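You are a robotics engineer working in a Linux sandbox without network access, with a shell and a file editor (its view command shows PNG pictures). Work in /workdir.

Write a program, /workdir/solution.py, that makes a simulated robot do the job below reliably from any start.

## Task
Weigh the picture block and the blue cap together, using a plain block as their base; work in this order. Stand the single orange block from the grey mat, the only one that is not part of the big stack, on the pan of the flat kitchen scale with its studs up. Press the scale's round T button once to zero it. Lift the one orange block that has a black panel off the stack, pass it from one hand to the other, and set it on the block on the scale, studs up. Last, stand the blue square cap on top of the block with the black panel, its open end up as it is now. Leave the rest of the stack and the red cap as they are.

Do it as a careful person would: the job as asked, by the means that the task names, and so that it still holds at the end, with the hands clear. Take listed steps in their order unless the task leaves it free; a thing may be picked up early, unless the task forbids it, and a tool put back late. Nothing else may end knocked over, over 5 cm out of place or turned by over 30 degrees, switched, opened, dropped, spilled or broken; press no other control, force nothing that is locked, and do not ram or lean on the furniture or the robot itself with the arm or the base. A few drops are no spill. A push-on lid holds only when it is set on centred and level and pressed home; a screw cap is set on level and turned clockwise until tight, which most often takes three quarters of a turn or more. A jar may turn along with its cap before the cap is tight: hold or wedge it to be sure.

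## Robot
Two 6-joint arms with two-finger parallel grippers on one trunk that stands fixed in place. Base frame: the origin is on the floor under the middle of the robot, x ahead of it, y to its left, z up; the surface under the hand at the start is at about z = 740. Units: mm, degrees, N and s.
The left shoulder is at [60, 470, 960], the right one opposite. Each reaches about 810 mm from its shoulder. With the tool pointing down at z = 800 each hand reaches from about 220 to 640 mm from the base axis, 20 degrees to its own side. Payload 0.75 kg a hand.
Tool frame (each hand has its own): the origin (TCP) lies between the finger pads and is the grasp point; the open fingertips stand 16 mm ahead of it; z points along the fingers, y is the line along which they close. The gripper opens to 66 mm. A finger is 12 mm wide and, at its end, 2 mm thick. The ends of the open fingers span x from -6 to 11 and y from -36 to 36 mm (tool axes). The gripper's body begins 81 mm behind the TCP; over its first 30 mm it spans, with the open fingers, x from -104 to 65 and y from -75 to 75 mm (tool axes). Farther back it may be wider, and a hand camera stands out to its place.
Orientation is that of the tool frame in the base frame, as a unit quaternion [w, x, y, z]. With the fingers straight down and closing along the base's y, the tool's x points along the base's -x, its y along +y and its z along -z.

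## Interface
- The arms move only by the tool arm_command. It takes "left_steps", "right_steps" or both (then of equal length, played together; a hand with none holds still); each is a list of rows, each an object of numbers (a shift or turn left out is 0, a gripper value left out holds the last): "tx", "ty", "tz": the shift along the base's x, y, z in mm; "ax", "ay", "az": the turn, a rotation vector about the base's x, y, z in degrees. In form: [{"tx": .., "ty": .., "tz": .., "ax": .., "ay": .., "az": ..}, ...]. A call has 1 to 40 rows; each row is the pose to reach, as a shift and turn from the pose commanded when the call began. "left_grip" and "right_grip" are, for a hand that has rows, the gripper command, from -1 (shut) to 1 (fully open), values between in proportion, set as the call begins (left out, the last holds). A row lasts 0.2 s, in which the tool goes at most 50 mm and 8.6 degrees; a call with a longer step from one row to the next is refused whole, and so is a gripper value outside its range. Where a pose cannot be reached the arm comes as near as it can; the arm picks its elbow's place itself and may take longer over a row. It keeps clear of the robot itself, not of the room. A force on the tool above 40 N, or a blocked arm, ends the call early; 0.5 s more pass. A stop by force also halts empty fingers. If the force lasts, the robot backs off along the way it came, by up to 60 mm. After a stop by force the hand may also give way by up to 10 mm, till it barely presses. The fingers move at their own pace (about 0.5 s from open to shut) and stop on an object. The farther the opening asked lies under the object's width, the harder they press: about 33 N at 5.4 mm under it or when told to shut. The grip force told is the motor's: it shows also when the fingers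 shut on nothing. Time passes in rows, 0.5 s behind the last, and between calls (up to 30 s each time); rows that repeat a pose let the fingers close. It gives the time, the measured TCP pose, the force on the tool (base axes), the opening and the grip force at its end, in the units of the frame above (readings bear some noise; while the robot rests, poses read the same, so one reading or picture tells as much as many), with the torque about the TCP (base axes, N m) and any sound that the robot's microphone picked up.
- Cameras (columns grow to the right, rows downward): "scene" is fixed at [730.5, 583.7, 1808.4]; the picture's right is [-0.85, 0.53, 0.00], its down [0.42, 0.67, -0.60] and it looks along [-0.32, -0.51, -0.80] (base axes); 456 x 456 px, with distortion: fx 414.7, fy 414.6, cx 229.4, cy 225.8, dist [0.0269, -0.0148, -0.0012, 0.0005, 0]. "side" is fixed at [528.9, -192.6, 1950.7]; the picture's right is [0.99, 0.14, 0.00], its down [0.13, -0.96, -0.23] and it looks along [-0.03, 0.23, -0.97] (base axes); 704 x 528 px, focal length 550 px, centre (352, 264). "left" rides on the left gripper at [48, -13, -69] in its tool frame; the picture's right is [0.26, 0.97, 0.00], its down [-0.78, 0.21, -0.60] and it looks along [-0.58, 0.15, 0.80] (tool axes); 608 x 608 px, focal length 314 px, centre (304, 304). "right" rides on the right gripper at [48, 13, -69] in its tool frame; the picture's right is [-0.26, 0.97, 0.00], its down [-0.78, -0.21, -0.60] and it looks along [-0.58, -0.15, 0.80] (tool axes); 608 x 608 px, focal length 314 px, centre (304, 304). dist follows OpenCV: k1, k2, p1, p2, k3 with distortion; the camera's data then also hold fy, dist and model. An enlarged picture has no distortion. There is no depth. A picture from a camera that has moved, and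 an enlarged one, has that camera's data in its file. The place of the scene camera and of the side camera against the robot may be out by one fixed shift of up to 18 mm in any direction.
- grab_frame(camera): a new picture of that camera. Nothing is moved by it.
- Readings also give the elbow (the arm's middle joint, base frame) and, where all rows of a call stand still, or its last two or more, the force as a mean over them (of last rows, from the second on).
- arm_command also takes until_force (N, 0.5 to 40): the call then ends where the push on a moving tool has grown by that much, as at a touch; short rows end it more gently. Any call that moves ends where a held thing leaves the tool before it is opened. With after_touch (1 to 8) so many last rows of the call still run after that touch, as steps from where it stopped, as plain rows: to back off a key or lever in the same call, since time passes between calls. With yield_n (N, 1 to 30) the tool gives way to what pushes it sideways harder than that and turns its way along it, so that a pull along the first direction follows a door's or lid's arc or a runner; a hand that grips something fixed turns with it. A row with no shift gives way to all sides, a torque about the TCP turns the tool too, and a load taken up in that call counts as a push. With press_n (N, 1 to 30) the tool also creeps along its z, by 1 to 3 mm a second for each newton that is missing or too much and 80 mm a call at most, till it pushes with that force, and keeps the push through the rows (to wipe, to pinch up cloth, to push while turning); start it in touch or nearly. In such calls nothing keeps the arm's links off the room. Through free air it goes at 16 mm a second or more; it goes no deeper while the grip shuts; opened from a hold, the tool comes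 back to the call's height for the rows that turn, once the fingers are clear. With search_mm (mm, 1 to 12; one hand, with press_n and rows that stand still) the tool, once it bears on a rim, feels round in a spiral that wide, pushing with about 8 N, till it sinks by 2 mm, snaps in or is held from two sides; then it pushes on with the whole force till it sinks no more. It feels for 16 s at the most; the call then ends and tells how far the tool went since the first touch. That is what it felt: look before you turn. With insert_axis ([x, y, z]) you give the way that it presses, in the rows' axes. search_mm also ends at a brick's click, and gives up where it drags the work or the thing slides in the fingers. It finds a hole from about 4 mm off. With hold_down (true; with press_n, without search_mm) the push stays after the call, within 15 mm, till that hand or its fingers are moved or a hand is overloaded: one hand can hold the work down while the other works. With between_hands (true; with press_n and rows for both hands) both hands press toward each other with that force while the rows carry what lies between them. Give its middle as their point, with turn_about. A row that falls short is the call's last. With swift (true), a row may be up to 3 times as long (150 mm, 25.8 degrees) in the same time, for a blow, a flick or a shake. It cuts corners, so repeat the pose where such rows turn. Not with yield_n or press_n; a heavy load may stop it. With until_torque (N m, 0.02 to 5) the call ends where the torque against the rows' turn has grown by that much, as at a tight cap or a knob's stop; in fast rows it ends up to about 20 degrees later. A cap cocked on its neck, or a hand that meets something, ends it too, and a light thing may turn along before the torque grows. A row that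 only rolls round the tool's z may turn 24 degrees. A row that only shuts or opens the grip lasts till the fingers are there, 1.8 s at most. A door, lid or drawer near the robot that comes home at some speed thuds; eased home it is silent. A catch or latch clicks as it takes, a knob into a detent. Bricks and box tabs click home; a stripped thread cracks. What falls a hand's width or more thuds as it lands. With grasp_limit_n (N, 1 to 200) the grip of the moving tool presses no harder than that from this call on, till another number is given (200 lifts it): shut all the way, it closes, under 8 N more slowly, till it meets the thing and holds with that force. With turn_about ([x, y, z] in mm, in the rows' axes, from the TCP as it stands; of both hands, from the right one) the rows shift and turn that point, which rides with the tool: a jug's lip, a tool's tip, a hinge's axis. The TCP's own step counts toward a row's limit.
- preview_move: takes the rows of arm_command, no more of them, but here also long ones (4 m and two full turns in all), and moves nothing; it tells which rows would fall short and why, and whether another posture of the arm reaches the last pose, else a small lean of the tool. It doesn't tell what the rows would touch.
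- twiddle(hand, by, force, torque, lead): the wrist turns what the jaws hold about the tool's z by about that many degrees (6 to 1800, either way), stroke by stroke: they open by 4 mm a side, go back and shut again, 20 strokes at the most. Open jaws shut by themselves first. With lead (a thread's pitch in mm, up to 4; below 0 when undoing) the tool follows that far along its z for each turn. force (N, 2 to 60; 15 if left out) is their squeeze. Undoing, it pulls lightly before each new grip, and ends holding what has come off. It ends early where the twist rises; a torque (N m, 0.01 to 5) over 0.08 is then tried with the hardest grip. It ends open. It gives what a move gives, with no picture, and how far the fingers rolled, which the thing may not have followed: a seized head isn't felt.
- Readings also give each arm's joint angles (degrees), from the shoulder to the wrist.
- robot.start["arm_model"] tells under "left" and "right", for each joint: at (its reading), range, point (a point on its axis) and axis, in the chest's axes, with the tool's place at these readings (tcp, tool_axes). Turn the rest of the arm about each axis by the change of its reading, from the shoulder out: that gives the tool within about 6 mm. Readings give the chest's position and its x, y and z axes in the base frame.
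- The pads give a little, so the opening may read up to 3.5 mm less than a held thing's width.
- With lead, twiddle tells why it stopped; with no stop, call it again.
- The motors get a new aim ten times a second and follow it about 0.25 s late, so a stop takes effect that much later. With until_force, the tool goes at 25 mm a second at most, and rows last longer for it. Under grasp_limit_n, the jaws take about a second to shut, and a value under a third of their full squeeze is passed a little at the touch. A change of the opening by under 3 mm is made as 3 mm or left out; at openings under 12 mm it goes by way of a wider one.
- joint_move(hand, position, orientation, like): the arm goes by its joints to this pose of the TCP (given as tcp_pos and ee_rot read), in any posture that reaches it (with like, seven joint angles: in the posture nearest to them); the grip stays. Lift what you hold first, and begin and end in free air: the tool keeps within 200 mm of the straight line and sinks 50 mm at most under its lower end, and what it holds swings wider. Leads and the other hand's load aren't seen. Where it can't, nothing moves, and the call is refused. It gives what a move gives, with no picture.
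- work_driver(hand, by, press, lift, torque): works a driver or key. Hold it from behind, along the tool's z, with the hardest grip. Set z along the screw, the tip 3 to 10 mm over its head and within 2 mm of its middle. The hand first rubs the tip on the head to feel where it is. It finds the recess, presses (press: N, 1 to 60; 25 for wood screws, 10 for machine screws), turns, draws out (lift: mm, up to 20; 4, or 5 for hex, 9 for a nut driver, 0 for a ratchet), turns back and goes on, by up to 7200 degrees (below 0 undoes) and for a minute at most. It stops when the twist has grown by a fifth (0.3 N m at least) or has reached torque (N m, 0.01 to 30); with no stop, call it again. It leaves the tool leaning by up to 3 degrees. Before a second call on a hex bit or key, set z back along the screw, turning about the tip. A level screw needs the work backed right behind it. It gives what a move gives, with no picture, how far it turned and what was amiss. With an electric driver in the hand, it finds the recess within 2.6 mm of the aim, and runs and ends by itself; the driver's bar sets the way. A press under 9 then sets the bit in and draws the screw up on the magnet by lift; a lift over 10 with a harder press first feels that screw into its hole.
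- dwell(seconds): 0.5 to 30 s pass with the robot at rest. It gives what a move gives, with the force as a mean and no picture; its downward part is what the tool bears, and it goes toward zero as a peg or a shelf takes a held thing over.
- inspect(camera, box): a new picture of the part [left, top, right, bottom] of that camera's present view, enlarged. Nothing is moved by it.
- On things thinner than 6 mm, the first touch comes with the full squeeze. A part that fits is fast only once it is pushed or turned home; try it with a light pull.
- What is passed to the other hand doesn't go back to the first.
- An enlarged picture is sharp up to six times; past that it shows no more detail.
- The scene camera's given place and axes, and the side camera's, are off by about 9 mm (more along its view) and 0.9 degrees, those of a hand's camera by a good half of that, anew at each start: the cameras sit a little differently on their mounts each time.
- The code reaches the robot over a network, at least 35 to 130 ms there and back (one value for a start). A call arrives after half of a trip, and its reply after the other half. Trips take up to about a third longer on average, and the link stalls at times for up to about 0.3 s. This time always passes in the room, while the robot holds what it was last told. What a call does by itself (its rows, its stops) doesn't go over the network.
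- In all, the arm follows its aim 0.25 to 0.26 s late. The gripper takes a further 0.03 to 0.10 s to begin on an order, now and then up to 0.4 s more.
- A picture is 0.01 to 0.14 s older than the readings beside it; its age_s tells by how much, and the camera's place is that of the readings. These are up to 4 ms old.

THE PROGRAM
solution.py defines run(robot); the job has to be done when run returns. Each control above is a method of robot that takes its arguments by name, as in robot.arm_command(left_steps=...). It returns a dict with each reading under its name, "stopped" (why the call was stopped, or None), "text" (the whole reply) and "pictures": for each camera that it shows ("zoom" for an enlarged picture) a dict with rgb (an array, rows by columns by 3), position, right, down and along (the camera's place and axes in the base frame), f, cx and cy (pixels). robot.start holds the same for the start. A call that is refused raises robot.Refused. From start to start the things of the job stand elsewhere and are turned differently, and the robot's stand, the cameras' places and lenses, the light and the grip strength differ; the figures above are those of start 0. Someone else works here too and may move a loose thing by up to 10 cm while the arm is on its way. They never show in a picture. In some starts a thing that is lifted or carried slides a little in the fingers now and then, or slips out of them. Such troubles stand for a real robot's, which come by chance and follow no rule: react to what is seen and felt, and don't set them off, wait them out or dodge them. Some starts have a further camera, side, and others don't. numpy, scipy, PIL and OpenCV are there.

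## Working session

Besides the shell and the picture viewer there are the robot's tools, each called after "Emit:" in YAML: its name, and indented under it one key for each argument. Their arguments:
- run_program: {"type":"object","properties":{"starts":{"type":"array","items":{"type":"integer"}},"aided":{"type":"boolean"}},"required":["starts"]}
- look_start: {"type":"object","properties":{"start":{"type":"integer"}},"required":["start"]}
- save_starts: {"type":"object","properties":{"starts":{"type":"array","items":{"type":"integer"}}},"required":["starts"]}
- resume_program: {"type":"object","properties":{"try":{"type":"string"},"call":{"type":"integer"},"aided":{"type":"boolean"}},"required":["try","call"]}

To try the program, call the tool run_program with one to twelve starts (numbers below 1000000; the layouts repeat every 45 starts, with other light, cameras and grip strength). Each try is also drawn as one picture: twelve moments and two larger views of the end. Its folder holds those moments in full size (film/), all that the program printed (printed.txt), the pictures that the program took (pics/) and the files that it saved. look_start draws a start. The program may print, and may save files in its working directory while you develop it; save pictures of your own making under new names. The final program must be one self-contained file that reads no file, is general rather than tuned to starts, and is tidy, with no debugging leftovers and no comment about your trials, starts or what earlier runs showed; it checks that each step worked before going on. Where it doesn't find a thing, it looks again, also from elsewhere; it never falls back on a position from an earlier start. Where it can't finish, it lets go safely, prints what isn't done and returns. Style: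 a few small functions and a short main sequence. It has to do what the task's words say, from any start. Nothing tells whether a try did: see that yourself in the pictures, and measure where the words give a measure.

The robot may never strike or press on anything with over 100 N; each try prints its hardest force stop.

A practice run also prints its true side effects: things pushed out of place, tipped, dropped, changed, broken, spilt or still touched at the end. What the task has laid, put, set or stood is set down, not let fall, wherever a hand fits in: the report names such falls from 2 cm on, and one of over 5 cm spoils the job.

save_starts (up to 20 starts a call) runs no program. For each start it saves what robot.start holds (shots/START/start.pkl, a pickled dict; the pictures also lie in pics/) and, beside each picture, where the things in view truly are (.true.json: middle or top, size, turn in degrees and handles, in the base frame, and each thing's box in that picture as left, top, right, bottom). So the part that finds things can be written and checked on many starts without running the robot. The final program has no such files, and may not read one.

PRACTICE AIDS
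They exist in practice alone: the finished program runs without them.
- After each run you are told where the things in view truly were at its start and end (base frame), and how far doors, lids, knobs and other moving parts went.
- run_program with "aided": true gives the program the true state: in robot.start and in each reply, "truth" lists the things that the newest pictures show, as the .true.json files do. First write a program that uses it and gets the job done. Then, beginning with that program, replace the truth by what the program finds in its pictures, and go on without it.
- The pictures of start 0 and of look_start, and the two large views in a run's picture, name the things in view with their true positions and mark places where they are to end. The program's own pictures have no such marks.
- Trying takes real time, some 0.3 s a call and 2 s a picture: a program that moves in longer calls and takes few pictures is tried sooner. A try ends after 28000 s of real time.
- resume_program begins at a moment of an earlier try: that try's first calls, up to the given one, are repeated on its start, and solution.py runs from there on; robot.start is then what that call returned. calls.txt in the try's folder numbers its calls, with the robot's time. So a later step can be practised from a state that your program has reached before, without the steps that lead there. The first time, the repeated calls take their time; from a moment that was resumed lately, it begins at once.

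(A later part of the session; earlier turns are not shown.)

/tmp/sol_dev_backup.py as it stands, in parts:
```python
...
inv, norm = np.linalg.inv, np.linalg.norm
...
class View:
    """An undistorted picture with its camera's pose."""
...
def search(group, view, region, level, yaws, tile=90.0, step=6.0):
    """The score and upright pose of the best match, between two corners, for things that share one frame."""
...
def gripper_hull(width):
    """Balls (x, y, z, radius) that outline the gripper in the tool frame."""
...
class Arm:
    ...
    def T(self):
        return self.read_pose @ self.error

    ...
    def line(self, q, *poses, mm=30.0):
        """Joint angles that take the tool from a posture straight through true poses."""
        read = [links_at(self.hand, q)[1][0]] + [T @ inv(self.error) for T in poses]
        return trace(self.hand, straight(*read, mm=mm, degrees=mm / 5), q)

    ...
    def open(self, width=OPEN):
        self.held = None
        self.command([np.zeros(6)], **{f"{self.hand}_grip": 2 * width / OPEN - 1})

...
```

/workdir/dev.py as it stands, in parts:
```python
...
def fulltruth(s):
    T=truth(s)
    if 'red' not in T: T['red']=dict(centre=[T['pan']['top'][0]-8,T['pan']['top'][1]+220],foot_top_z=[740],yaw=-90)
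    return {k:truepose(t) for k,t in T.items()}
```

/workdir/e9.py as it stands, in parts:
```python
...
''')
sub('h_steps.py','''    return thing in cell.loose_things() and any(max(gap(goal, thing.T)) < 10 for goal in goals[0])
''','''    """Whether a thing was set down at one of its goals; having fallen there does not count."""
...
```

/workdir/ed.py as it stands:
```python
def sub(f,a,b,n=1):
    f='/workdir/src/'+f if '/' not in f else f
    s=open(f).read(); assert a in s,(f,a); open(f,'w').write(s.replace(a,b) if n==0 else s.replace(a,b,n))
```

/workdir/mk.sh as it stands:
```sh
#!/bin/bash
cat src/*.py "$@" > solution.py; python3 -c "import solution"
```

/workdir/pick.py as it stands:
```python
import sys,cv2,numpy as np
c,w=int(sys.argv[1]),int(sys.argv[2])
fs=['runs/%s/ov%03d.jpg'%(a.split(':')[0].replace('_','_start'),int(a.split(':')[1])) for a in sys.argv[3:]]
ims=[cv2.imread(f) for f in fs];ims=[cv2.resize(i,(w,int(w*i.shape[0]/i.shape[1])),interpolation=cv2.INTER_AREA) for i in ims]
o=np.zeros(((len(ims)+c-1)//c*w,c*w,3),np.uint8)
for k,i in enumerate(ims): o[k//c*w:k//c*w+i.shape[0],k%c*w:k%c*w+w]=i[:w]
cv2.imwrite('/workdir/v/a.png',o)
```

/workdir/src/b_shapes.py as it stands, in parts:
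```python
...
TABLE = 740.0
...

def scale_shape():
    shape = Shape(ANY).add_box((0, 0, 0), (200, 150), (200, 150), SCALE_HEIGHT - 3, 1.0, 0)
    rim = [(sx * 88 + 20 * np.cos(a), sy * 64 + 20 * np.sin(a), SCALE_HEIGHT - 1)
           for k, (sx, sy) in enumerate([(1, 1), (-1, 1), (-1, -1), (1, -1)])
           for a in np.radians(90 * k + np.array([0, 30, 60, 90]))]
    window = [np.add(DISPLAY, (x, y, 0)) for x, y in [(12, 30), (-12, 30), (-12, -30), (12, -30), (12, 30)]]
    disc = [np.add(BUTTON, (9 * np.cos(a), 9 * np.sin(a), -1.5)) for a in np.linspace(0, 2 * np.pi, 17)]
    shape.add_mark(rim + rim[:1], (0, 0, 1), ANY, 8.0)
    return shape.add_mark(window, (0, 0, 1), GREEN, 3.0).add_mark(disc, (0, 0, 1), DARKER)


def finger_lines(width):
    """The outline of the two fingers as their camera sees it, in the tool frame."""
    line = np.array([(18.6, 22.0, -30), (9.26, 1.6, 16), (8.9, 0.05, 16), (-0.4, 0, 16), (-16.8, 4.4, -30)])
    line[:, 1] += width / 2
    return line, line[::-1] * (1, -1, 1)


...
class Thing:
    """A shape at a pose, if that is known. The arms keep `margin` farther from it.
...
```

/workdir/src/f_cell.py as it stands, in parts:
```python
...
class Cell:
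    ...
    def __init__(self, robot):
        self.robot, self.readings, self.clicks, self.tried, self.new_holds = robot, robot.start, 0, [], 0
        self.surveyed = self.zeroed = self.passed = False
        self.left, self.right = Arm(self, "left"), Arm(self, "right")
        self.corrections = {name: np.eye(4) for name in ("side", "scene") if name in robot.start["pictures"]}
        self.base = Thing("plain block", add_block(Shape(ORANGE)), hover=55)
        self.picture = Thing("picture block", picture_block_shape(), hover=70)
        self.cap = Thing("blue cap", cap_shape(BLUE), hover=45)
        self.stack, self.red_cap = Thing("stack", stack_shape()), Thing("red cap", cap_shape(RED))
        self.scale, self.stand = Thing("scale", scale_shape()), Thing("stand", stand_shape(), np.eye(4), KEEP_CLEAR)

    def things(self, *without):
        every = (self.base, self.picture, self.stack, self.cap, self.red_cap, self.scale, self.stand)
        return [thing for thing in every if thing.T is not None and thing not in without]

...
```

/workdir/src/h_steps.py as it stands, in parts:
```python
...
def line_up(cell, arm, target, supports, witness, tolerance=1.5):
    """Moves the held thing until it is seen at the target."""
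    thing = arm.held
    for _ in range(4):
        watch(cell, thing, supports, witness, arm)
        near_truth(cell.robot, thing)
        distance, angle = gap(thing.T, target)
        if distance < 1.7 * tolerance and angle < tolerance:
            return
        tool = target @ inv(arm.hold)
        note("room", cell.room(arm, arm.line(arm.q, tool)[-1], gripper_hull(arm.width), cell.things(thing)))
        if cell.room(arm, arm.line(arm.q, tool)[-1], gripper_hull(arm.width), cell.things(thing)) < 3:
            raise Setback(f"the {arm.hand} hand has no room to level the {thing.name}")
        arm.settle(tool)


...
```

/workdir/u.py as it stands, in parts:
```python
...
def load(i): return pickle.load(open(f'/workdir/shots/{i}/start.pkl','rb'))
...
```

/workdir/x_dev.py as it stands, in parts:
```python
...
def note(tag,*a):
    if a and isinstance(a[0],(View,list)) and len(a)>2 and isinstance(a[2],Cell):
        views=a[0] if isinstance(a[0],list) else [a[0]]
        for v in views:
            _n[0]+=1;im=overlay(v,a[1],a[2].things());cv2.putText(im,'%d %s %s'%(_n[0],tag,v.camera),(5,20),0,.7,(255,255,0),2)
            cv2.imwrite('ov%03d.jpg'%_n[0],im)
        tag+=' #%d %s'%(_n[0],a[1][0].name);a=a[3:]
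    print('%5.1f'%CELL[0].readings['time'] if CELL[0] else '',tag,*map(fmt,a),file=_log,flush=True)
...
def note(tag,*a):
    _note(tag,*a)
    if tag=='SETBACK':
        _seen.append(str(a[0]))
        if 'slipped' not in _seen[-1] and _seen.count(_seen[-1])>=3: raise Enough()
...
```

View /workdir/v/a.png

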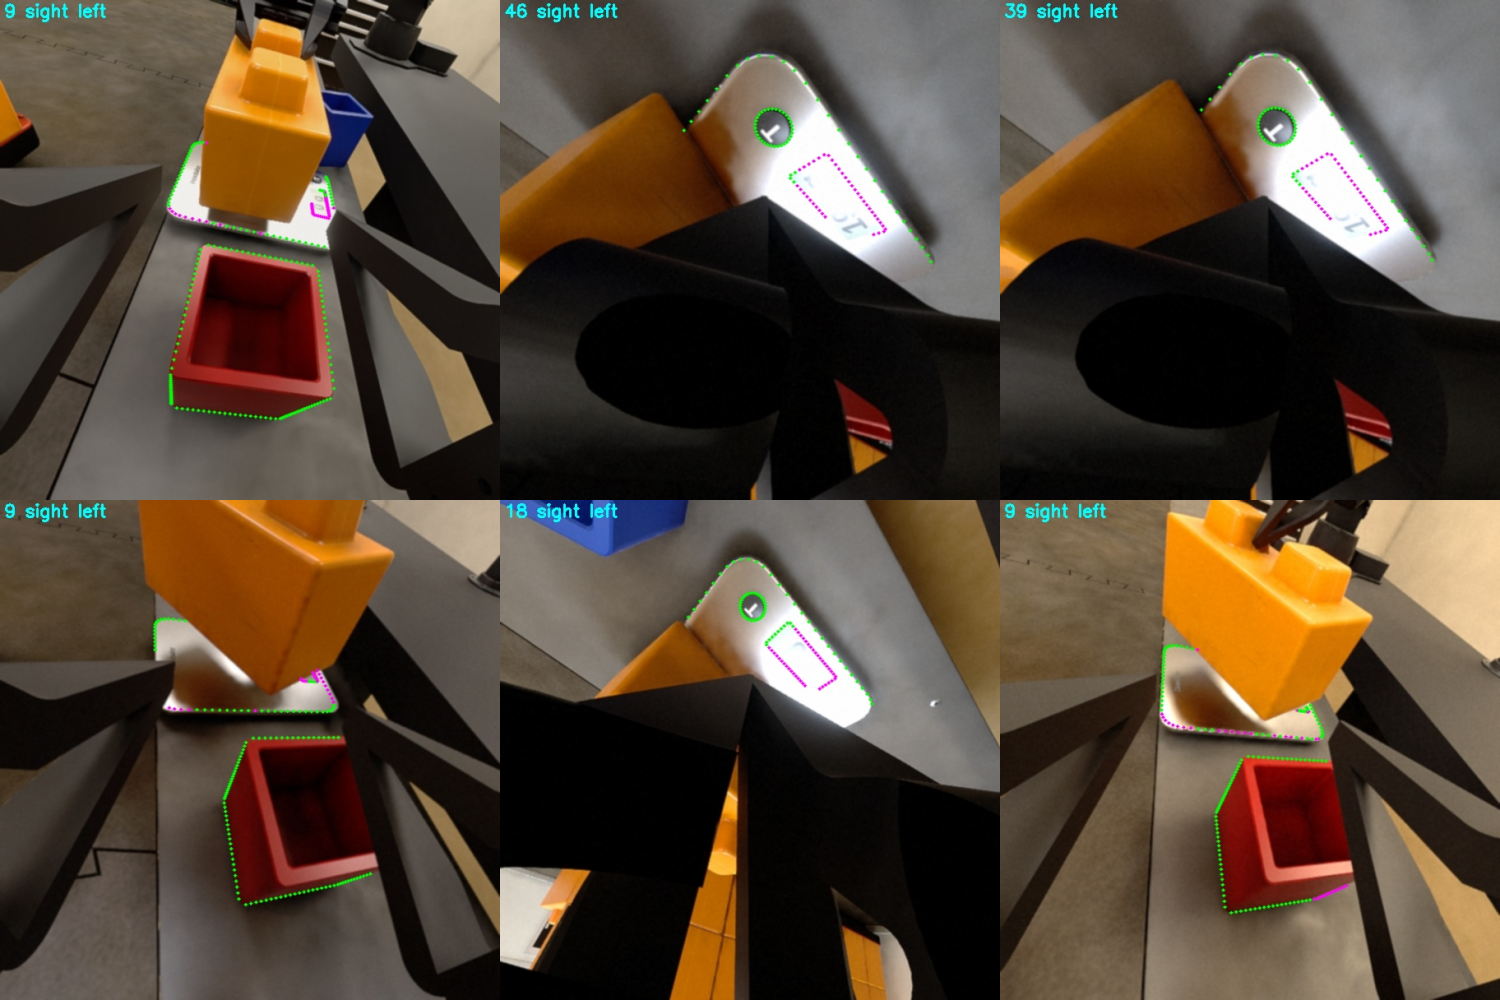

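```bash
cd /workdir && cat > t41.py <<'E'
from t13 import *
import inspect
def shape(sp):
    src=open('/workdir/src/b_shapes.py').read()
    i=src.index('def scale_shape');j=src.index('def finger_lines')
    g=dict(globals());exec(src[i:j].replace('GREEN, 3.0','GREEN, %f'%sp),g);return g['scale_shape']()
A={sp:Thing('scale',shape(sp)) for sp in (3.0,4.5)}
for s in map(int,sys.argv[1:]):
    st=load(s);T=fulltruth(s)['pan'];o='%2d'%s
    for cam in ('side','scene'):
        if cam not in st['pictures']: continue
        v=View(st['pictures'][cam],cam);o+=' | '+cam
        for sp,t in A.items():
            sc,P=search([t],v,((180,-360),(630,450)),TABLE,np.arange(-20,21,4))
            o+=' %.2f(%3.0f)'%(sc,norm(P[:2,3]-T[:2,3]) if P is not None else -1)
    print(o,flush=True)
E
(timeout 570 python3 t41.py $(seq 0 2 38) > o1.txt 2>&1 &) ; timeout 570 python3 t41.py $(seq 1 2 39) > o2.txt 2>&1; sleep 10; cat o1.txt o2.txt | sort -n
```

```text
 0 | side 0.81( 24) 0.81( 24) | scene 0.81( 29) 0.83( 29)
 1 | side 0.77(  7) 0.77(  7) | scene 0.79( 53) 0.80( 53)
 2 | side 0.77(  1) 0.79(  1) | scene 0.74( 25) 0.76( 33)
 3 | side 0.86( 21) 0.88( 21) | scene 0.76( 19) 0.82( 19)
 4 | side 0.76( 18) 0.79( 18) | scene 0.77( 24) 0.78( 24)
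 5 | side 0.85( 11) 0.84( 17) | scene 0.84( 20) 0.84( 20)
 6 | side 0.67( 13) 0.72( 13) | scene 0.83( 16) 0.83( 16)
 7 | side 0.84( 16) 0.84( 10) | scene 0.80( 16) 0.80( 16)
 8 | side 0.76( 12) 0.78( 15) | scene 0.83( 15) 0.85( 15)
 9 | side 0.79( 18) 0.81( 21) | scene 0.91( 12) 0.92( 12)
10 | side 0.82( 16) 0.82( 16) | scene 0.79( 26) 0.80( 26)
11 | side 0.83(  2) 0.82(  2) | scene 0.75( 29) 0.78( 29)
12 | side 0.73( 14) 0.76(  8) | scene 0.72( 16) 0.75( 16)
13 | side 0.83( 22) 0.82( 22) | scene 0.72( 22) 0.76( 22)
14 | side 0.74( 12) 0.76( 12) | scene 0.76( 23) 0.78( 23)
15 | side 0.76( 31) 0.80( 31) | scene 0.74( 34) 0.77( 34)
16 | side 0.82(  9) 0.83(  9) | scene 0.72( 31) 0.75( 31)
17 | side 0.82( 15) 0.83( 15) | scene 0.82( 10) 0.82( 10)
18 | side 0.61(  5) 0.67(  5) | scene 0.63( 39) 0.68( 45)
19 | side 0.76( 16) 0.78( 16) | scene 0.78( 16) 0.82( 16)
20 | side 0.82( 21) 0.81( 21) | scene 0.83( 23) 0.84( 23)
21 | side 0.71( 13) 0.75( 13) | scene 0.82( 50) 0.83( 50)
22 | side 0.69( 13) 0.73( 13) | scene 0.78( 18) 0.79( 18)
23 | side 0.72( 24) 0.74( 24) | scene 0.67( 41) 0.70( 41)
24 | side 0.75( 20) 0.77( 20) | scene 0.77( 23) 0.77( 23)
25 | side 0.79( 15) 0.79( 15) | scene 0.79( 18) 0.81( 18)
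26 | side 0.67( 16) 0.72( 16) | scene 0.71( 25) 0.75( 25)
27 | side 0.84( 15) 0.83( 15) | scene 0.92( 24) 0.91( 24)
28 | side 0.81(  6) 0.80(  6) | scene 0.71( 35) 0.76( 35)
29 | side 0.86(  4) 0.85(  4) | scene 0.76( 18) 0.80( 18)
30 | side 0.68( 16) 0.72( 16) | scene 0.66( 37) 0.70( 37)
31 | side 0.79( 27) 0.80( 27) | scene 0.80( 42) 0.81( 37)
32 | side 0.68( 31) 0.70( 31) | scene 0.74( 22) 0.75( 22)
33 | side 0.77(  2) 0.79(  2) | scene 0.69( 13) 0.75( 13)
34 | side 0.71( 20) 0.74( 20) | scene 0.74(  9) 0.77(  9)
35 | side 0.74( 13) 0.77( 13) | scene 0.83( 19) 0.83( 19)
36 | side 0.62( 22) 0.67( 22) | scene 0.66( 40) 0.72( 25)
37 | side 0.82( 10) 0.82( 14) | scene 0.72( 18) 0.76( 18)
38 | side 0.71( 13) 0.75( 13) | scene 0.73( 38) 0.78( 38)
39 | side 0.91( 15) 0.90( 15) | scene 0.67( 28) 0.65( 28)
```

```bash
cd /workdir && sed -i "s/v=View(st\['pictures'\]\[cam\],cam);/v=View(st['pictures'][cam],cam);v.hide(T[None,:3,3],150.0);/" t41.py && (timeout 570 python3 t41.py $(seq 0 2 38) > o1.txt 2>&1 &) ; timeout 570 python3 t41.py $(seq 1 2 39) > o2.txt 2>&1; sleep 10; cat o1.txt o2.txt | sort -n | awk '{print}' | sed -E 's/\([ 0-9-]+\)//g' | paste - - 
```

```text
 0 | side 0.26 0.29 | scene 0.32 0.36	 1 | side 0.37 0.42 | scene 0.38 0.41
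 2 | side 0.39 0.44 | scene 0.47 0.53	 3 | side 0.48 0.50 | scene 0.55 0.57
 4 | side 0.42 0.40 | scene 0.30 0.29	 5 | side 0.34 0.38 | scene 0.50 0.50
 6 | side 0.27 0.30 | scene 0.33 0.36	 7 | side 0.40 0.41 | scene 0.38 0.40
 8 | side 0.36 0.40 | scene 0.32 0.34	 9 | side 0.33 0.36 | scene 0.46 0.51
10 | side 0.39 0.41 | scene 0.48 0.54	11 | side 0.37 0.41 | scene 0.41 0.42
12 | side 0.34 0.37 | scene 0.57 0.59	13 | side 0.48 0.48 | scene 0.50 0.52
14 | side 0.44 0.45 | scene 0.41 0.44	15 | side 0.35 0.34 | scene 0.42 0.46
16 | side 0.30 0.34 | scene 0.59 0.61	17 | side 0.38 0.41 | scene 0.57 0.56
18 | side 0.31 0.34 | scene 0.32 0.36	19 | side 0.34 0.36 | scene 0.41 0.41
20 | side 0.34 0.38 | scene 0.36 0.40	21 | side 0.40 0.44 | scene 0.35 0.39
22 | side 0.36 0.41 | scene 0.43 0.45	23 | side 0.48 0.48 | scene 0.29 0.33
24 | side 0.45 0.44 | scene 0.36 0.41	25 | side 0.28 0.31 | scene 0.38 0.40
26 | side 0.27 0.30 | scene 0.38 0.37	27 | side 0.39 0.40 | scene 0.36 0.40
28 | side 0.37 0.40 | scene 0.46 0.50	29 | side 0.35 0.36 | scene 0.39 0.39
30 | side 0.40 0.40 | scene 0.47 0.49	31 | side 0.45 0.50 | scene 0.48 0.53
32 | side 0.34 0.37 | scene 0.66 0.66	33 | side 0.35 0.39 | scene 0.61 0.62
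34 | side 0.29 0.33 | scene 0.55 0.56	35 | side 0.34 0.38 | scene 0.37 0.42
36 | side 0.34 0.38 | scene 0.49 0.50	37 | side 0.31 0.31 | scene 0.30 0.32
38 | side 0.50 0.51 | scene 0.48 0.51	39 | side 0.36 0.41 | scene 0.37 0.36
```

```bash
cd /workdir && python3 - <<'E'
from ed import sub
sub('b_shapes.py','GREEN, 3.0)','GREEN, 4.5)')
sub('h_steps.py','''        tool = target @ inv(arm.hold)
        note("room", cell.room(arm, arm.line(arm.q, tool)[-1], gripper_hull(arm.width), cell.things(thing)))
        if cell.room(arm, arm.line(arm.q, tool)[-1], gripper_hull(arm.width), cell.things(thing)) < 3:
''','''        tool = target @ inv(arm.hold)
        room = cell.room(arm, arm.line(arm.q, tool)[-1], gripper_hull(arm.width), cell.things(thing))
        note("room", room)
        if room < 3:
''')
E
./mk.sh x_dev.py
```

```text
(no output)
```

Emit:
run_program:
  starts: [200,201,202,203,204,205,206,207,208,209,210,211]
  aided: true

```text
start 200: the program ran to its end; ended at 322 s after 269 calls; force stops 0; side effects: none; picture: runs/069_start200/film.png
truly, at the start (base frame, mm): block middle [643.0, -383.0, 803.0], turned 50.0 degrees; scale pan top [398.0, 95.0, 758.0], turned -90.0 degrees; scale tare button middle [294.0, 40.0, 759.0], slid to -0.0 (shut 0.0, open 2.0); star block middle [744.0, 233.0, 962.0], turned -93.0 degrees; cap marker middle [326.0, -148.0, 787.0], turned -4.0 degrees; cap marker middle [390.0, 315.0, 787.0], turned -90.0 degrees
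truly, at the end (base frame, mm): block middle [400.0, 96.0, 821.0], turned 20.0 degrees; scale tare button middle [294.0, 40.0, 759.0], slid to -0.0 (shut 0.0, open 2.0); star block middle [401.0, 95.0, 923.0], turned -159.0 degrees; cap marker middle [399.0, 97.0, 1034.0], turned 50.0 degrees
truly, parts that move: scale tare button slides from 0 (shut) to 2 (open) mm: -0 at the start, -0 to 2 on the way, -0 at the end

start 201: the program ran to its end; ended at 431 s after 343 calls; force stops 0; side effects: none; picture: runs/069_start201/film.png
truly, at the start (base frame, mm): block middle [680.0, -289.0, 803.0], turned 105.0 degrees; scale pan top [348.0, 97.0, 758.0], turned -90.0 degrees; scale tare button middle [244.0, 42.0, 759.0], slid to -0.0 (shut 0.0, open 2.0); star block middle [694.0, 183.0, 962.0], turned -93.0 degrees; cap marker middle [292.0, -230.0, 787.0], turned -63.0 degrees; cap marker middle [340.0, 317.0, 787.0], turned -90.0 degrees
truly, at the end (base frame, mm): block middle [352.0, 85.0, 821.0], turned -160.0 degrees; scale tare button middle [244.0, 42.0, 759.0], slid to -0.0 (shut 0.0, open 2.0); star block middle [351.0, 83.0, 923.0], turned -160.0 degrees; cap marker middle [349.0, 86.0, 1034.0], turned -55.0 degrees
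truly, parts that move: scale tare button slides from 0 (shut) to 2 (open) mm: -0 at the start, -0 to 2 on the way, -0 at the end
Setback: the plain block slipped out of the right hand
Setback: there is no way to carry the blue cap

start 202: the program ran to its end; ended at 326 s after 305 calls; force stops 0; side effects: none; picture: runs/069_start202/film.png
truly, at the start (base frame, mm): block middle [590.0, -271.0, 803.0], turned -139.0 degrees; scale pan top [348.0, 102.0, 758.0], turned -90.0 degrees; scale tare button middle [244.0, 47.0, 759.0], slid to -0.0 (shut 0.0, open 2.0); star block middle [694.0, 233.0, 962.0], turned -93.0 degrees; cap marker middle [324.0, -207.0, 787.0], turned -9.0 degrees; cap marker middle [340.0, 322.0, 787.0], turned -90.0 degrees
truly, at the end (base frame, mm): block middle [351.0, 76.0, 821.0], turned -160.0 degrees; scale tare button middle [244.0, 47.0, 759.0], slid to -0.0 (shut 0.0, open 2.0); star block middle [350.0, 75.0, 923.0], turned -160.0 degrees; cap marker middle [348.0, 73.0, 1034.0], turned -10.0 degrees
truly, parts that move: scale tare button slides from 0 (shut) to 2 (open) mm: -0 at the start, -0 to 2 on the way, -0 at the end

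start 203: the program ran to its end; ended at 328 s after 270 calls; force stops 0; side effects: none; picture: runs/069_start203/film.png
truly, at the start (base frame, mm): block middle [579.0, -383.0, 803.0], turned 88.0 degrees; scale pan top [348.0, -113.0, 758.0], turned -90.0 degrees; scale tare button middle [244.0, -168.0, 759.0], slid to -0.0 (shut 0.0, open 2.0); star block middle [694.0, 183.0, 962.0], turned -93.0 degrees; cap marker middle [300.0, -333.0, 787.0], turned 152.0 degrees
truly, at the end (base frame, mm): block middle [367.0, -114.0, 821.0], turned -171.0 degrees; scale pan top [348.0, -113.0, 758.0], turned -90.0 degrees; scale tare button middle [244.0, -168.0, 759.0], slid to -0.0 (shut 0.0, open 2.0); star block middle [368.0, -114.0, 923.0], turned -171.0 degrees; cap marker middle [367.0, -117.0, 1034.0], turned 69.0 degrees
truly, parts that move: scale tare button slides from 0 (shut) to 2 (open) mm: -0 at the start, -0 to 2 on the way, -0 at the end
Setback: the blue cap is not where it was

start 204: the program ran to its end; ended at 322 s after 281 calls; force stops 0; side effects: none; picture: runs/069_start204/film.png
truly, at the start (base frame, mm): block middle [641.0, -268.0, 803.0], turned 84.0 degrees; scale pan top [398.0, 88.0, 758.0], turned -90.0 degrees; scale tare button middle [294.0, 33.0, 759.0], slid to -0.0 (shut 0.0, open 2.0); star block middle [744.0, 233.0, 962.0], turned -93.0 degrees; cap marker middle [282.0, -115.0, 787.0], turned -92.0 degrees
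truly, at the end (base frame, mm): block middle [399.0, 89.0, 821.0], turned -170.0 degrees; scale tare button middle [294.0, 33.0, 759.0], slid to -0.0 (shut 0.0, open 2.0); star block middle [399.0, 87.0, 923.0], turned -170.0 degrees; cap marker middle [398.0, 87.0, 1034.0], turned -35.0 degrees
truly, parts that move: scale tare button slides from 0 (shut) to 2 (open) mm: -0 at the start, -0 to 2 on the way, -0 at the end

start 205: the program ran to its end; ended at 393 s after 393 calls; force stops 0; side effects: none; picture: runs/069_start205/film.png
truly, at the start (base frame, mm): block middle [619.0, -177.0, 803.0], turned -137.0 degrees; scale pan top [398.0, 267.0, 758.0], turned -90.0 degrees; scale tare button middle [294.0, 212.0, 759.0], slid to -0.0 (shut 0.0, open 2.0); star block middle [744.0, 383.0, 962.0], turned -93.0 degrees; cap marker middle [257.0, 87.0, 787.0], turned -178.0 degrees
truly, at the end (base frame, mm): block middle [400.0, 255.0, 821.0], turned 160.0 degrees; scale tare button middle [294.0, 212.0, 759.0], slid to -0.0 (shut 0.0, open 2.0); star block middle [399.0, 253.0, 923.0], turned 160.0 degrees; cap marker middle [398.0, 255.0, 1034.0], turned 176.0 degrees
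truly, parts that move: scale tare button slides from 0 (shut) to 2 (open) mm: -0 at the start, -0 to 2 on the way, -0 at the end

start 206: the program ran to its end; ended at 307 s after 273 calls; force stops 0; side effects: none; picture: runs/069_start206/film.png
truly, at the start (base frame, mm): block middle [590.0, -377.0, 803.0], turned -51.0 degrees; scale pan top [398.0, -43.0, 758.0], turned -90.0 degrees; scale tare button middle [294.0, -98.0, 759.0], slid to -0.0 (shut 0.0, open 2.0); star block middle [744.0, 233.0, 962.0], turned -93.0 degrees; cap marker middle [266.0, -353.0, 787.0], turned -47.0 degrees
truly, at the end (base frame, mm): block middle [396.0, -40.0, 821.0], turned 10.0 degrees; scale tare button middle [294.0, -98.0, 759.0], slid to -0.0 (shut 0.0, open 2.0); star block middle [396.0, -42.0, 923.0], turned -170.0 degrees; cap marker middle [394.0, -44.0, 1034.0], turned -93.0 degrees
truly, parts that move: scale tare button slides from 0 (shut) to 2 (open) mm: -0 at the start, -0 to 2 on the way, -0 at the end
Setback: the blue cap is not where it was

start 207: the program ran to its end; ended at 363 s after 293 calls; force stops 0; side effects: none; picture: runs/069_start207/film.png
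truly, at the start (base frame, mm): block middle [736.0, -246.0, 803.0], turned 177.0 degrees; scale pan top [398.0, 50.0, 758.0], turned -90.0 degrees; scale tare button middle [294.0, -5.0, 759.0], slid to -0.0 (shut 0.0, open 2.0); star block middle [744.0, 233.0, 962.0], turned -93.0 degrees; cap marker middle [259.0, -182.0, 787.0], turned 92.0 degrees; cap marker middle [390.0, 270.0, 787.0], turned -90.0 degrees
truly, at the end (base frame, mm): block middle [401.0, 45.0, 821.0], turned -161.0 degrees; scale tare button middle [294.0, -5.0, 759.0], slid to -0.0 (shut 0.0, open 2.0); star block middle [402.0, 42.0, 923.0], turned -161.0 degrees; cap marker middle [403.0, 44.0, 1034.0], turned 140.0 degrees
truly, parts that move: scale tare button slides from 0 (shut) to 2 (open) mm: -0 at the start, -0 to 2 on the way, -0 at the end
Setback: the right hand does not get to the blue cap

start 208: the program ran to its end; ended at 320 s after 316 calls; force stops 0; side effects: none; picture: runs/069_start208/film.png
truly, at the start (base frame, mm): block middle [652.0, -217.0, 803.0], turned -23.0 degrees; scale pan top [355.0, 150.0, 758.0], turned -90.0 degrees; scale tare button middle [251.0, 95.0, 759.0], slid to -0.0 (shut 0.0, open 2.0); star block middle [744.0, 383.0, 962.0], turned -93.0 degrees; cap marker middle [260.0, -171.0, 787.0], turned 162.0 degrees
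truly, at the end (base frame, mm): block middle [354.0, 150.0, 821.0], turned 30.0 degrees; scale tare button middle [251.0, 95.0, 759.0], slid to -0.0 (shut 0.0, open 2.0); star block middle [355.0, 150.0, 923.0], turned -150.0 degrees; cap marker middle [353.0, 153.0, 1034.0], turned 180.0 degrees
truly, parts that move: scale tare button slides from 0 (shut) to 2 (open) mm: -0 at the start, -0 to 2 on the way, -0 at the end

start 209: the program ran to its end; ended at 372 s after 332 calls; force stops 0; side effects: none; picture: runs/069_start209/film.png
truly, at the start (base frame, mm): block middle [560.0, -320.0, 803.0], turned -8.0 degrees; scale pan top [398.0, 108.0, 758.0], turned -90.0 degrees; star block middle [744.0, 283.0, 962.0], turned -93.0 degrees; cap marker middle [419.0, -91.0, 787.0], turned 90.0 degrees; cap marker middle [390.0, 328.0, 787.0], turned -90.0 degrees
truly, at the end (base frame, mm): block middle [402.0, 106.0, 821.0], turned 20.0 degrees; scale tare button middle [294.0, 53.0, 759.0], slid to -0.0 (shut 0.0, open 2.0); star block middle [405.0, 104.0, 923.0], turned -160.0 degrees; cap marker middle [401.0, 107.0, 1034.0], turned 80.0 degrees
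truly, parts that move: scale tare button slides from 0 (shut) to 2 (open) mm: -0 at the start, -0 to 2 on the way, -0 at the end

start 210: the program ran to its end; ended at 321 s after 272 calls; force stops 0; side effects: none; picture: runs/069_start210/film.png
truly, at the start (base frame, mm): block middle [518.0, -200.0, 803.0], turned -81.0 degrees; scale pan top [348.0, 110.0, 758.0], turned -90.0 degrees; scale tare button middle [244.0, 55.0, 759.0], slid to -0.0 (shut 0.0, open 2.0); star block middle [694.0, 233.0, 962.0], turned -93.0 degrees; cap marker middle [307.0, -98.0, 787.0], turned -162.0 degrees
truly, at the end (base frame, mm): block middle [349.0, 107.0, 821.0], turned -150.0 degrees; scale tare button middle [244.0, 55.0, 759.0], slid to -0.0 (shut 0.0, open 2.0); star block middle [347.0, 105.0, 923.0], turned -150.0 degrees; cap marker middle [346.0, 108.0, 1034.0], turned -120.0 degrees
truly, parts that move: scale tare button slides from 0 (shut) to 2 (open) mm: -0 at the start, -0 to 2 on the way, -0 at the end

start 211: the program ran to its end; ended at 314 s after 284 calls; force stops 0; side effects: none; picture: runs/069_start211/film.png
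truly, at the start (base frame, mm): block middle [551.0, -356.0, 803.0], turned -80.0 degrees; scale pan top [348.0, 100.0, 758.0], turned -90.0 degrees; scale tare button middle [244.0, 45.0, 759.0], slid to -0.0 (shut 0.0, open 2.0); star block middle [694.0, 233.0, 962.0], turned -93.0 degrees; cap marker middle [277.0, -205.0, 787.0], turned -10.0 degrees; cap marker middle [340.0, 320.0, 787.0], turned -90.0 degrees
truly, at the end (base frame, mm): block middle [358.0, 101.0, 821.0], turned 20.0 degrees; star block middle [356.0, 99.0, 923.0], turned -160.0 degrees; cap marker middle [356.0, 101.0, 1034.0], turned 50.0 degrees
truly, parts that move: scale tare button slides from 0 (shut) to 2 (open) mm: -0 at the start, -0 to 2 on the way, -0 at the end
```

```bash
cd /workdir && grep -vE "locate|recheck|truth" runs/069_start201/log.txt | awk '$1>290' | cut -c1-260 | head -50; echo ------; grep -vE "locate|recheck|truth" runs/069_start207/log.txt | awk '$1>225 && $1<320' | cut -c1-260 | head -40
```

```text
299.8 sight #60 blue cap 1.00 99 [ 3.9 -2.1 -0.9  1.8 -1.1  1.7]
303.2 sight #61 blue cap 1.00 99 [-2.2  1.5 -0.6  0.5 -0.9  0.2]
308.6 gripped 7.20 32.50 [ 1.3  0.2 -0.5 -0.3  0.5  0.3]
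310.4 delivery 9.01
310.4 carry [ 22.6   6.2 134.9  54.   58.3  51.7] [ 61.6  30.6  44.8  14.7  63.4 163.9] 58.31 z [ 46 128 237 291 291 291]
315.6 watch #63 blue cap (0.93) [ -5.6  10.2 -14.4   5.    3.5   0.5] 5.59
315.6 SETBACK there is no way to carry the blue cap ((block (352.00 85.00 821.00) -160.00 0) (star block (351.00 83.00 923.00) -160.00 0) (cap marker (311.00 -144.00 1060.00) -72.00 5) (scale (330.00 97.00 749.00) -90.00 0))
315.6 STEP standing the blue cap on top
315.6 delivery inf
315.6 carry [ 36.   -7.3  98.3  41.9  77.8 107.1] [ 33.5  11.1 120.7  47.7  55.9  66. ] 55.88 z [271 271 215 158 101  44]
315.6 watch #65 blue cap (0.94) [0.6 1.4 0.9 0.4 0.  0. ] 5.89
315.6 carry [ 36.   -7.3  98.3  41.9  77.8 107.1] [ 33.6  11.  120.8  47.3  55.7  66.3] 55.68 z [272 272 215 158 101  44]
322.1 watch #67 blue cap (0.92) [ 0.7 -0.9 -0.3  0.8  0.3 -0.2] 1.61
322.1 room 40.00
323.5 watch #69 blue cap (0.92) [-0.1 -0.3 -0.7  0.1  0.1  0.1] 0.20
325.5 down [-0.2  1.9 -1.1  0.2 -0.1 -0.3] (3.10 -1.10 9.80)
325.5 watch #71 blue cap (0.95) [-0.6  0.8  1.   0.   0.1  0.3] 0.18
330.6 watch #73 blue cap (0.99) [-0.5 -0.5  0.2  0.   0.   0.5] 0.02
330.6 travel right (35 35 35 35) 35
333.6 watch #75 blue cap (0.95) [ 0.2  0.5  0.4 -0.   0.  -0.2] 0.02
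333.6 plan blue cap 8.11 left [ -75.1   32.3   77.6 -156.1  -28.3  147.4] [356.4  85.  986.6] False
333.6 travel left (35 35 35 35) 35
369.4 sight #76 blue cap 1.00 99 [-4.4  6.2 -0.6  1.2 -1.6 -1. ]
373.6 sight #77 blue cap 1.00 99 [ 1.7 -1.8 -0.4  0.2  0.5 -0.4]
383.0 gripped 7.10 33.50 [-0.5 -0.5  0.2  0.2 -0.2  0.4]
385.8 delivery 4.36
385.8 carry [ -73.    53.5   49.7 -161.8  -33.4  153.1] [-57.1   0.5  88.4   1.2  45.5  -3.8] 0.39 z [ 47 129 233 304 323 307 291]
389.5 watch #79 blue cap (0.97) [ 0.7 -2.3 -0.2  0.1 -1.3  1.6] 20.58
389.5 carry [ -70.2   46.4   53.4 -136.6  -21.   129.1] [-55.6   0.5  87.7  -2.9  46.8  -0.2] 0.13 z [154 227 300 331 323 301 291]
392.1 REFUSED left 2 [ -68.2   40.8   57.1 -119.8  -12.1  112.4] [-63.4  25.   69.4 -74.2  10.7  68.7]
400.5 witness 1.23 [ 17.8   3.  125.1 101.2  76.1  50.6]
400.5 travel right (35 35 35 35) 35
404.2 sight #80 picture block 0.83 99 [ 0.2  1.2  0.3  0.3 -3.9 -0.2]
404.2 watch #83 blue cap (0.97 0.82 0.72 0.91) [ 7.5 -3.7  3.5 -2.1  0.9 -0.2] 2.08
404.2 room 40.00
410.3 watch #86 blue cap (0.99 0.80 0.71 0.90) [ 0.  -1.7  0.  -0.6 -0.1 -0.1] 1.07
410.3 room 40.00
415.1 watch #89 blue cap (0.99 0.81 0.71 0.92) [ 0.7 -0.  -0.1 -0.1 -0.3  0.1] 0.72
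417.8 down [ 1.1 -0.7 -0.5 -0.7 -0.5 -0. ] (1.70 -3.10 10.70)
417.8 watch #92 blue cap (0.92 0.76 0.70 0.91) [-0.8  0.3 -0.   0.6 -0.1  0.1] 0.62
424.1 watch #95 blue cap (0.86 0.78 0.71 0.90) [-0.6 -0.  -0.4 -0.  -0.   0.2] 0.02
424.1 travel right (35 35 35 35) 35
428.4 travel left (35 35 35 35) 35
430.4 watch #97 blue cap (0.86 0.79 0.54 0.86) [ 0.2 -0.   0.  -0.  -0.  -0.2] 0.03
430.4 cpu 193.05
------
227.8 watch #56 picture block (0.95 0.73 0.89) [-0.2 -0.2  0.6  0.  -0.  -0. ] 0.06
227.8 STEP standing the blue cap on top
227.8 plan blue cap 7.64 right [ 27.2 -19.4 148.7  61.1  46.6  73.4] [406.1  48.8 987.3] False
227.8 travel right (35 35 35 35) 35
261.1 sight #57 blue cap 0.99 99 [10.2  1.2  5.4  3.4  2.1 -2.4]
263.5 sight #58 blue cap 1.00 99 [ 4.   0.7 -1.  -0.2  0.1 -0.8]
270.4 BLOCKED right 26.45 [  0.3  10.8 -24.    0.2  -0.2  -0.2] (-5.30 -6.60 4.30)
271.2 SETBACK the right hand does not get to the blue cap ((block (401.00 45.00 821.00) -161.00 0) (star block (402.00 42.00 923.00) -161.00 0) (cap marker (259.00 -182.00 787.00) 92.00 0) (scale (380.00 50.00 749.00) -90.00 0))
275.4 travel right (35 35 35 35) 35
278.1 STEP standing the blue cap on top
278.1 plan blue cap 8.36 left [-70.2  28.1  86.2 148.5 -25.5  42.3] [406.1  48.8 987.3] False
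278.1 travel left (35 35 35 35) 35
313.4 sight #59 blue cap 0.88 99 [-0.5 13.  -9.9  1.1  3.8  2.9]
317.8 sight #60 blue cap 1.00 99 [ 1.6 -1.4  0.2  0.2  0.7 -0.2]
```

```bash
cd /workdir && awk '$1>258 && $1<273' runs/069_start207/force.txt; ls runs/069_start207 | head -20; grep -nE "26[0-9]\.[0-9]|27[01]\.[0-9]" runs/069_start207/calls.txt | cut -c1-250 | head -20; python3 pick.py 2 600 069_207:57 069_207:58
```

```text
259.7 right 13.2 -34.7 0.0 124.2 30.1 78.5 36.2 0.1 -2.9 6.2 0 0
261.1 right 27.0 -19.7 0.0 148.5 60.6 46.9 73.0 1.1 -3.6 6.8 0 0
262.8 right 41.5 -1.3 0.0 148.9 84.0 30.8 52.2 -6.3 -7.7 3.8 0 0
263.5 right 41.8 -2.2 0.0 148.4 82.8 30.9 53.7 0.4 0.7 -9.5 0 0
264.4 right 42.1 -3.1 0.0 149.1 83.4 30.9 53.0 10.4 6.2 -6.1 0 0
265.4 right 41.4 -2.1 0.0 149.4 84.4 31.5 51.2 -2.7 -2.0 4.0 0 0
266.1 right 42.0 -2.8 0.0 149.0 83.5 30.5 52.2 2.0 -0.9 -9.8 0 0
266.9 right 41.9 -2.9 0.0 149.0 82.9 31.3 53.2 4.8 7.4 -4.3 0 0
267.7 right 41.4 -2.2 0.0 149.2 84.0 31.2 51.7 1.0 -1.6 4.5 0 0
268.9 right 43.7 2.3 0.0 148.6 91.8 30.0 44.4 -4.8 -8.7 5.3 0 0
269.6 right 43.7 2.4 0.0 148.5 91.8 30.0 44.4 -5.4 -7.6 4.4 0 0
270.4 right 43.7 2.4 0.0 148.5 91.8 30.0 44.4 -5.3 -6.6 4.3 0 0
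271.2 right 43.7 2.4 0.0 148.5 91.8 30.0 44.4 -4.3 -7.8 4.6 0 0
272.0 right 43.7 2.4 0.0 148.5 91.8 29.9 44.4 -4.8 -5.5 4.2 0 0
272.7 right 43.7 2.4 0.0 148.4 91.8 29.9 44.4 -4.7 -5.8 3.8 0 0
calls.txt
film
film.png
force.txt
log.txt
ov001.jpg
ov002.jpg
ov003.jpg
ov004.jpg
ov005.jpg
ov006.jpg
ov007.jpg
ov008.jpg
ov009.jpg
ov010.jpg
ov011.jpg
ov012.jpg
ov013.jpg
ov014.jpg
ov015.jpg
209:209 261.1 s joint_move
210:210 261.1 s grab_frame
211:211 262.8 s arm_command
212:212 263.5 s arm_command
213:213 263.6 s grab_frame
214:214 264.4 s arm_command
215:215 265.4 s arm_command
216:216 266.1 s arm_command
217:217 266.9 s arm_command
218:218 267.7 s arm_command
219:219 268.9 s arm_command
220:220 269.6 s arm_command
221:221 270.4 s arm_command
222:222 271.2 s arm_command
223:223 271.2 s grab_frame
```

View /workdir/v/a.png

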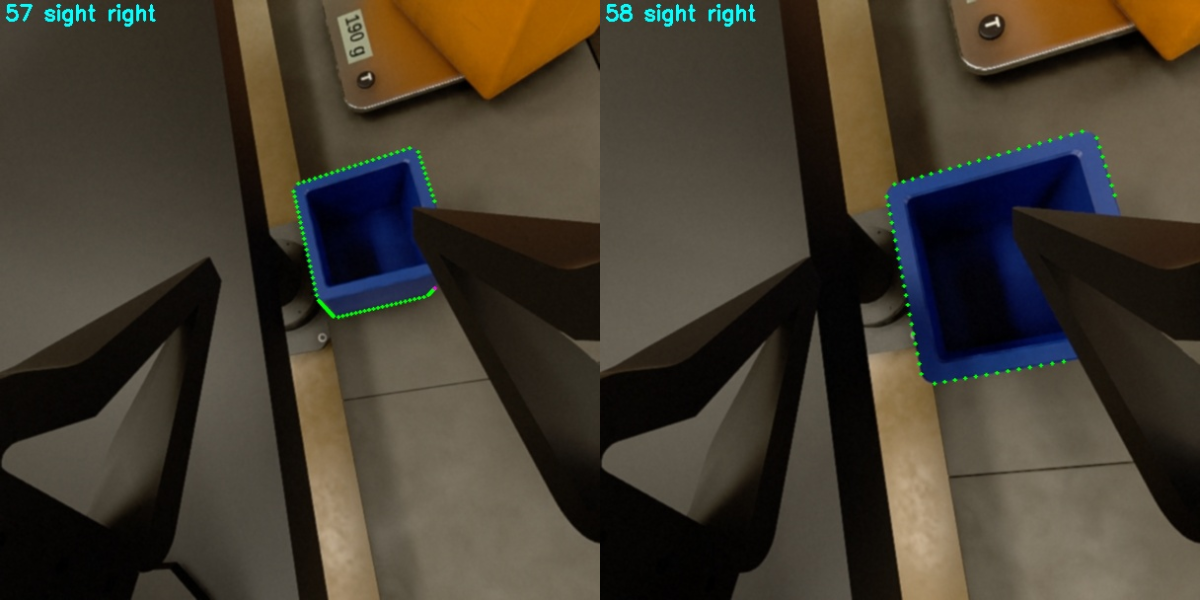

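```bash
cd /workdir && cat x_noside.py; ./mk.sh x_dev.py x_noside.py
```

```text
_run2=run
def run(robot):
    class P:
        def __getattr__(s,k): return getattr(robot,k)
    p=P();p.start=dict(robot.start);p.start['pictures']={k:v for k,v in robot.start['pictures'].items() if k!='side'}
    global true_things
    true_things=lambda r:robot.grab_frame(camera='side').get('truth',[]) if 'truth' in robot.start else []
    _run2(p)
```

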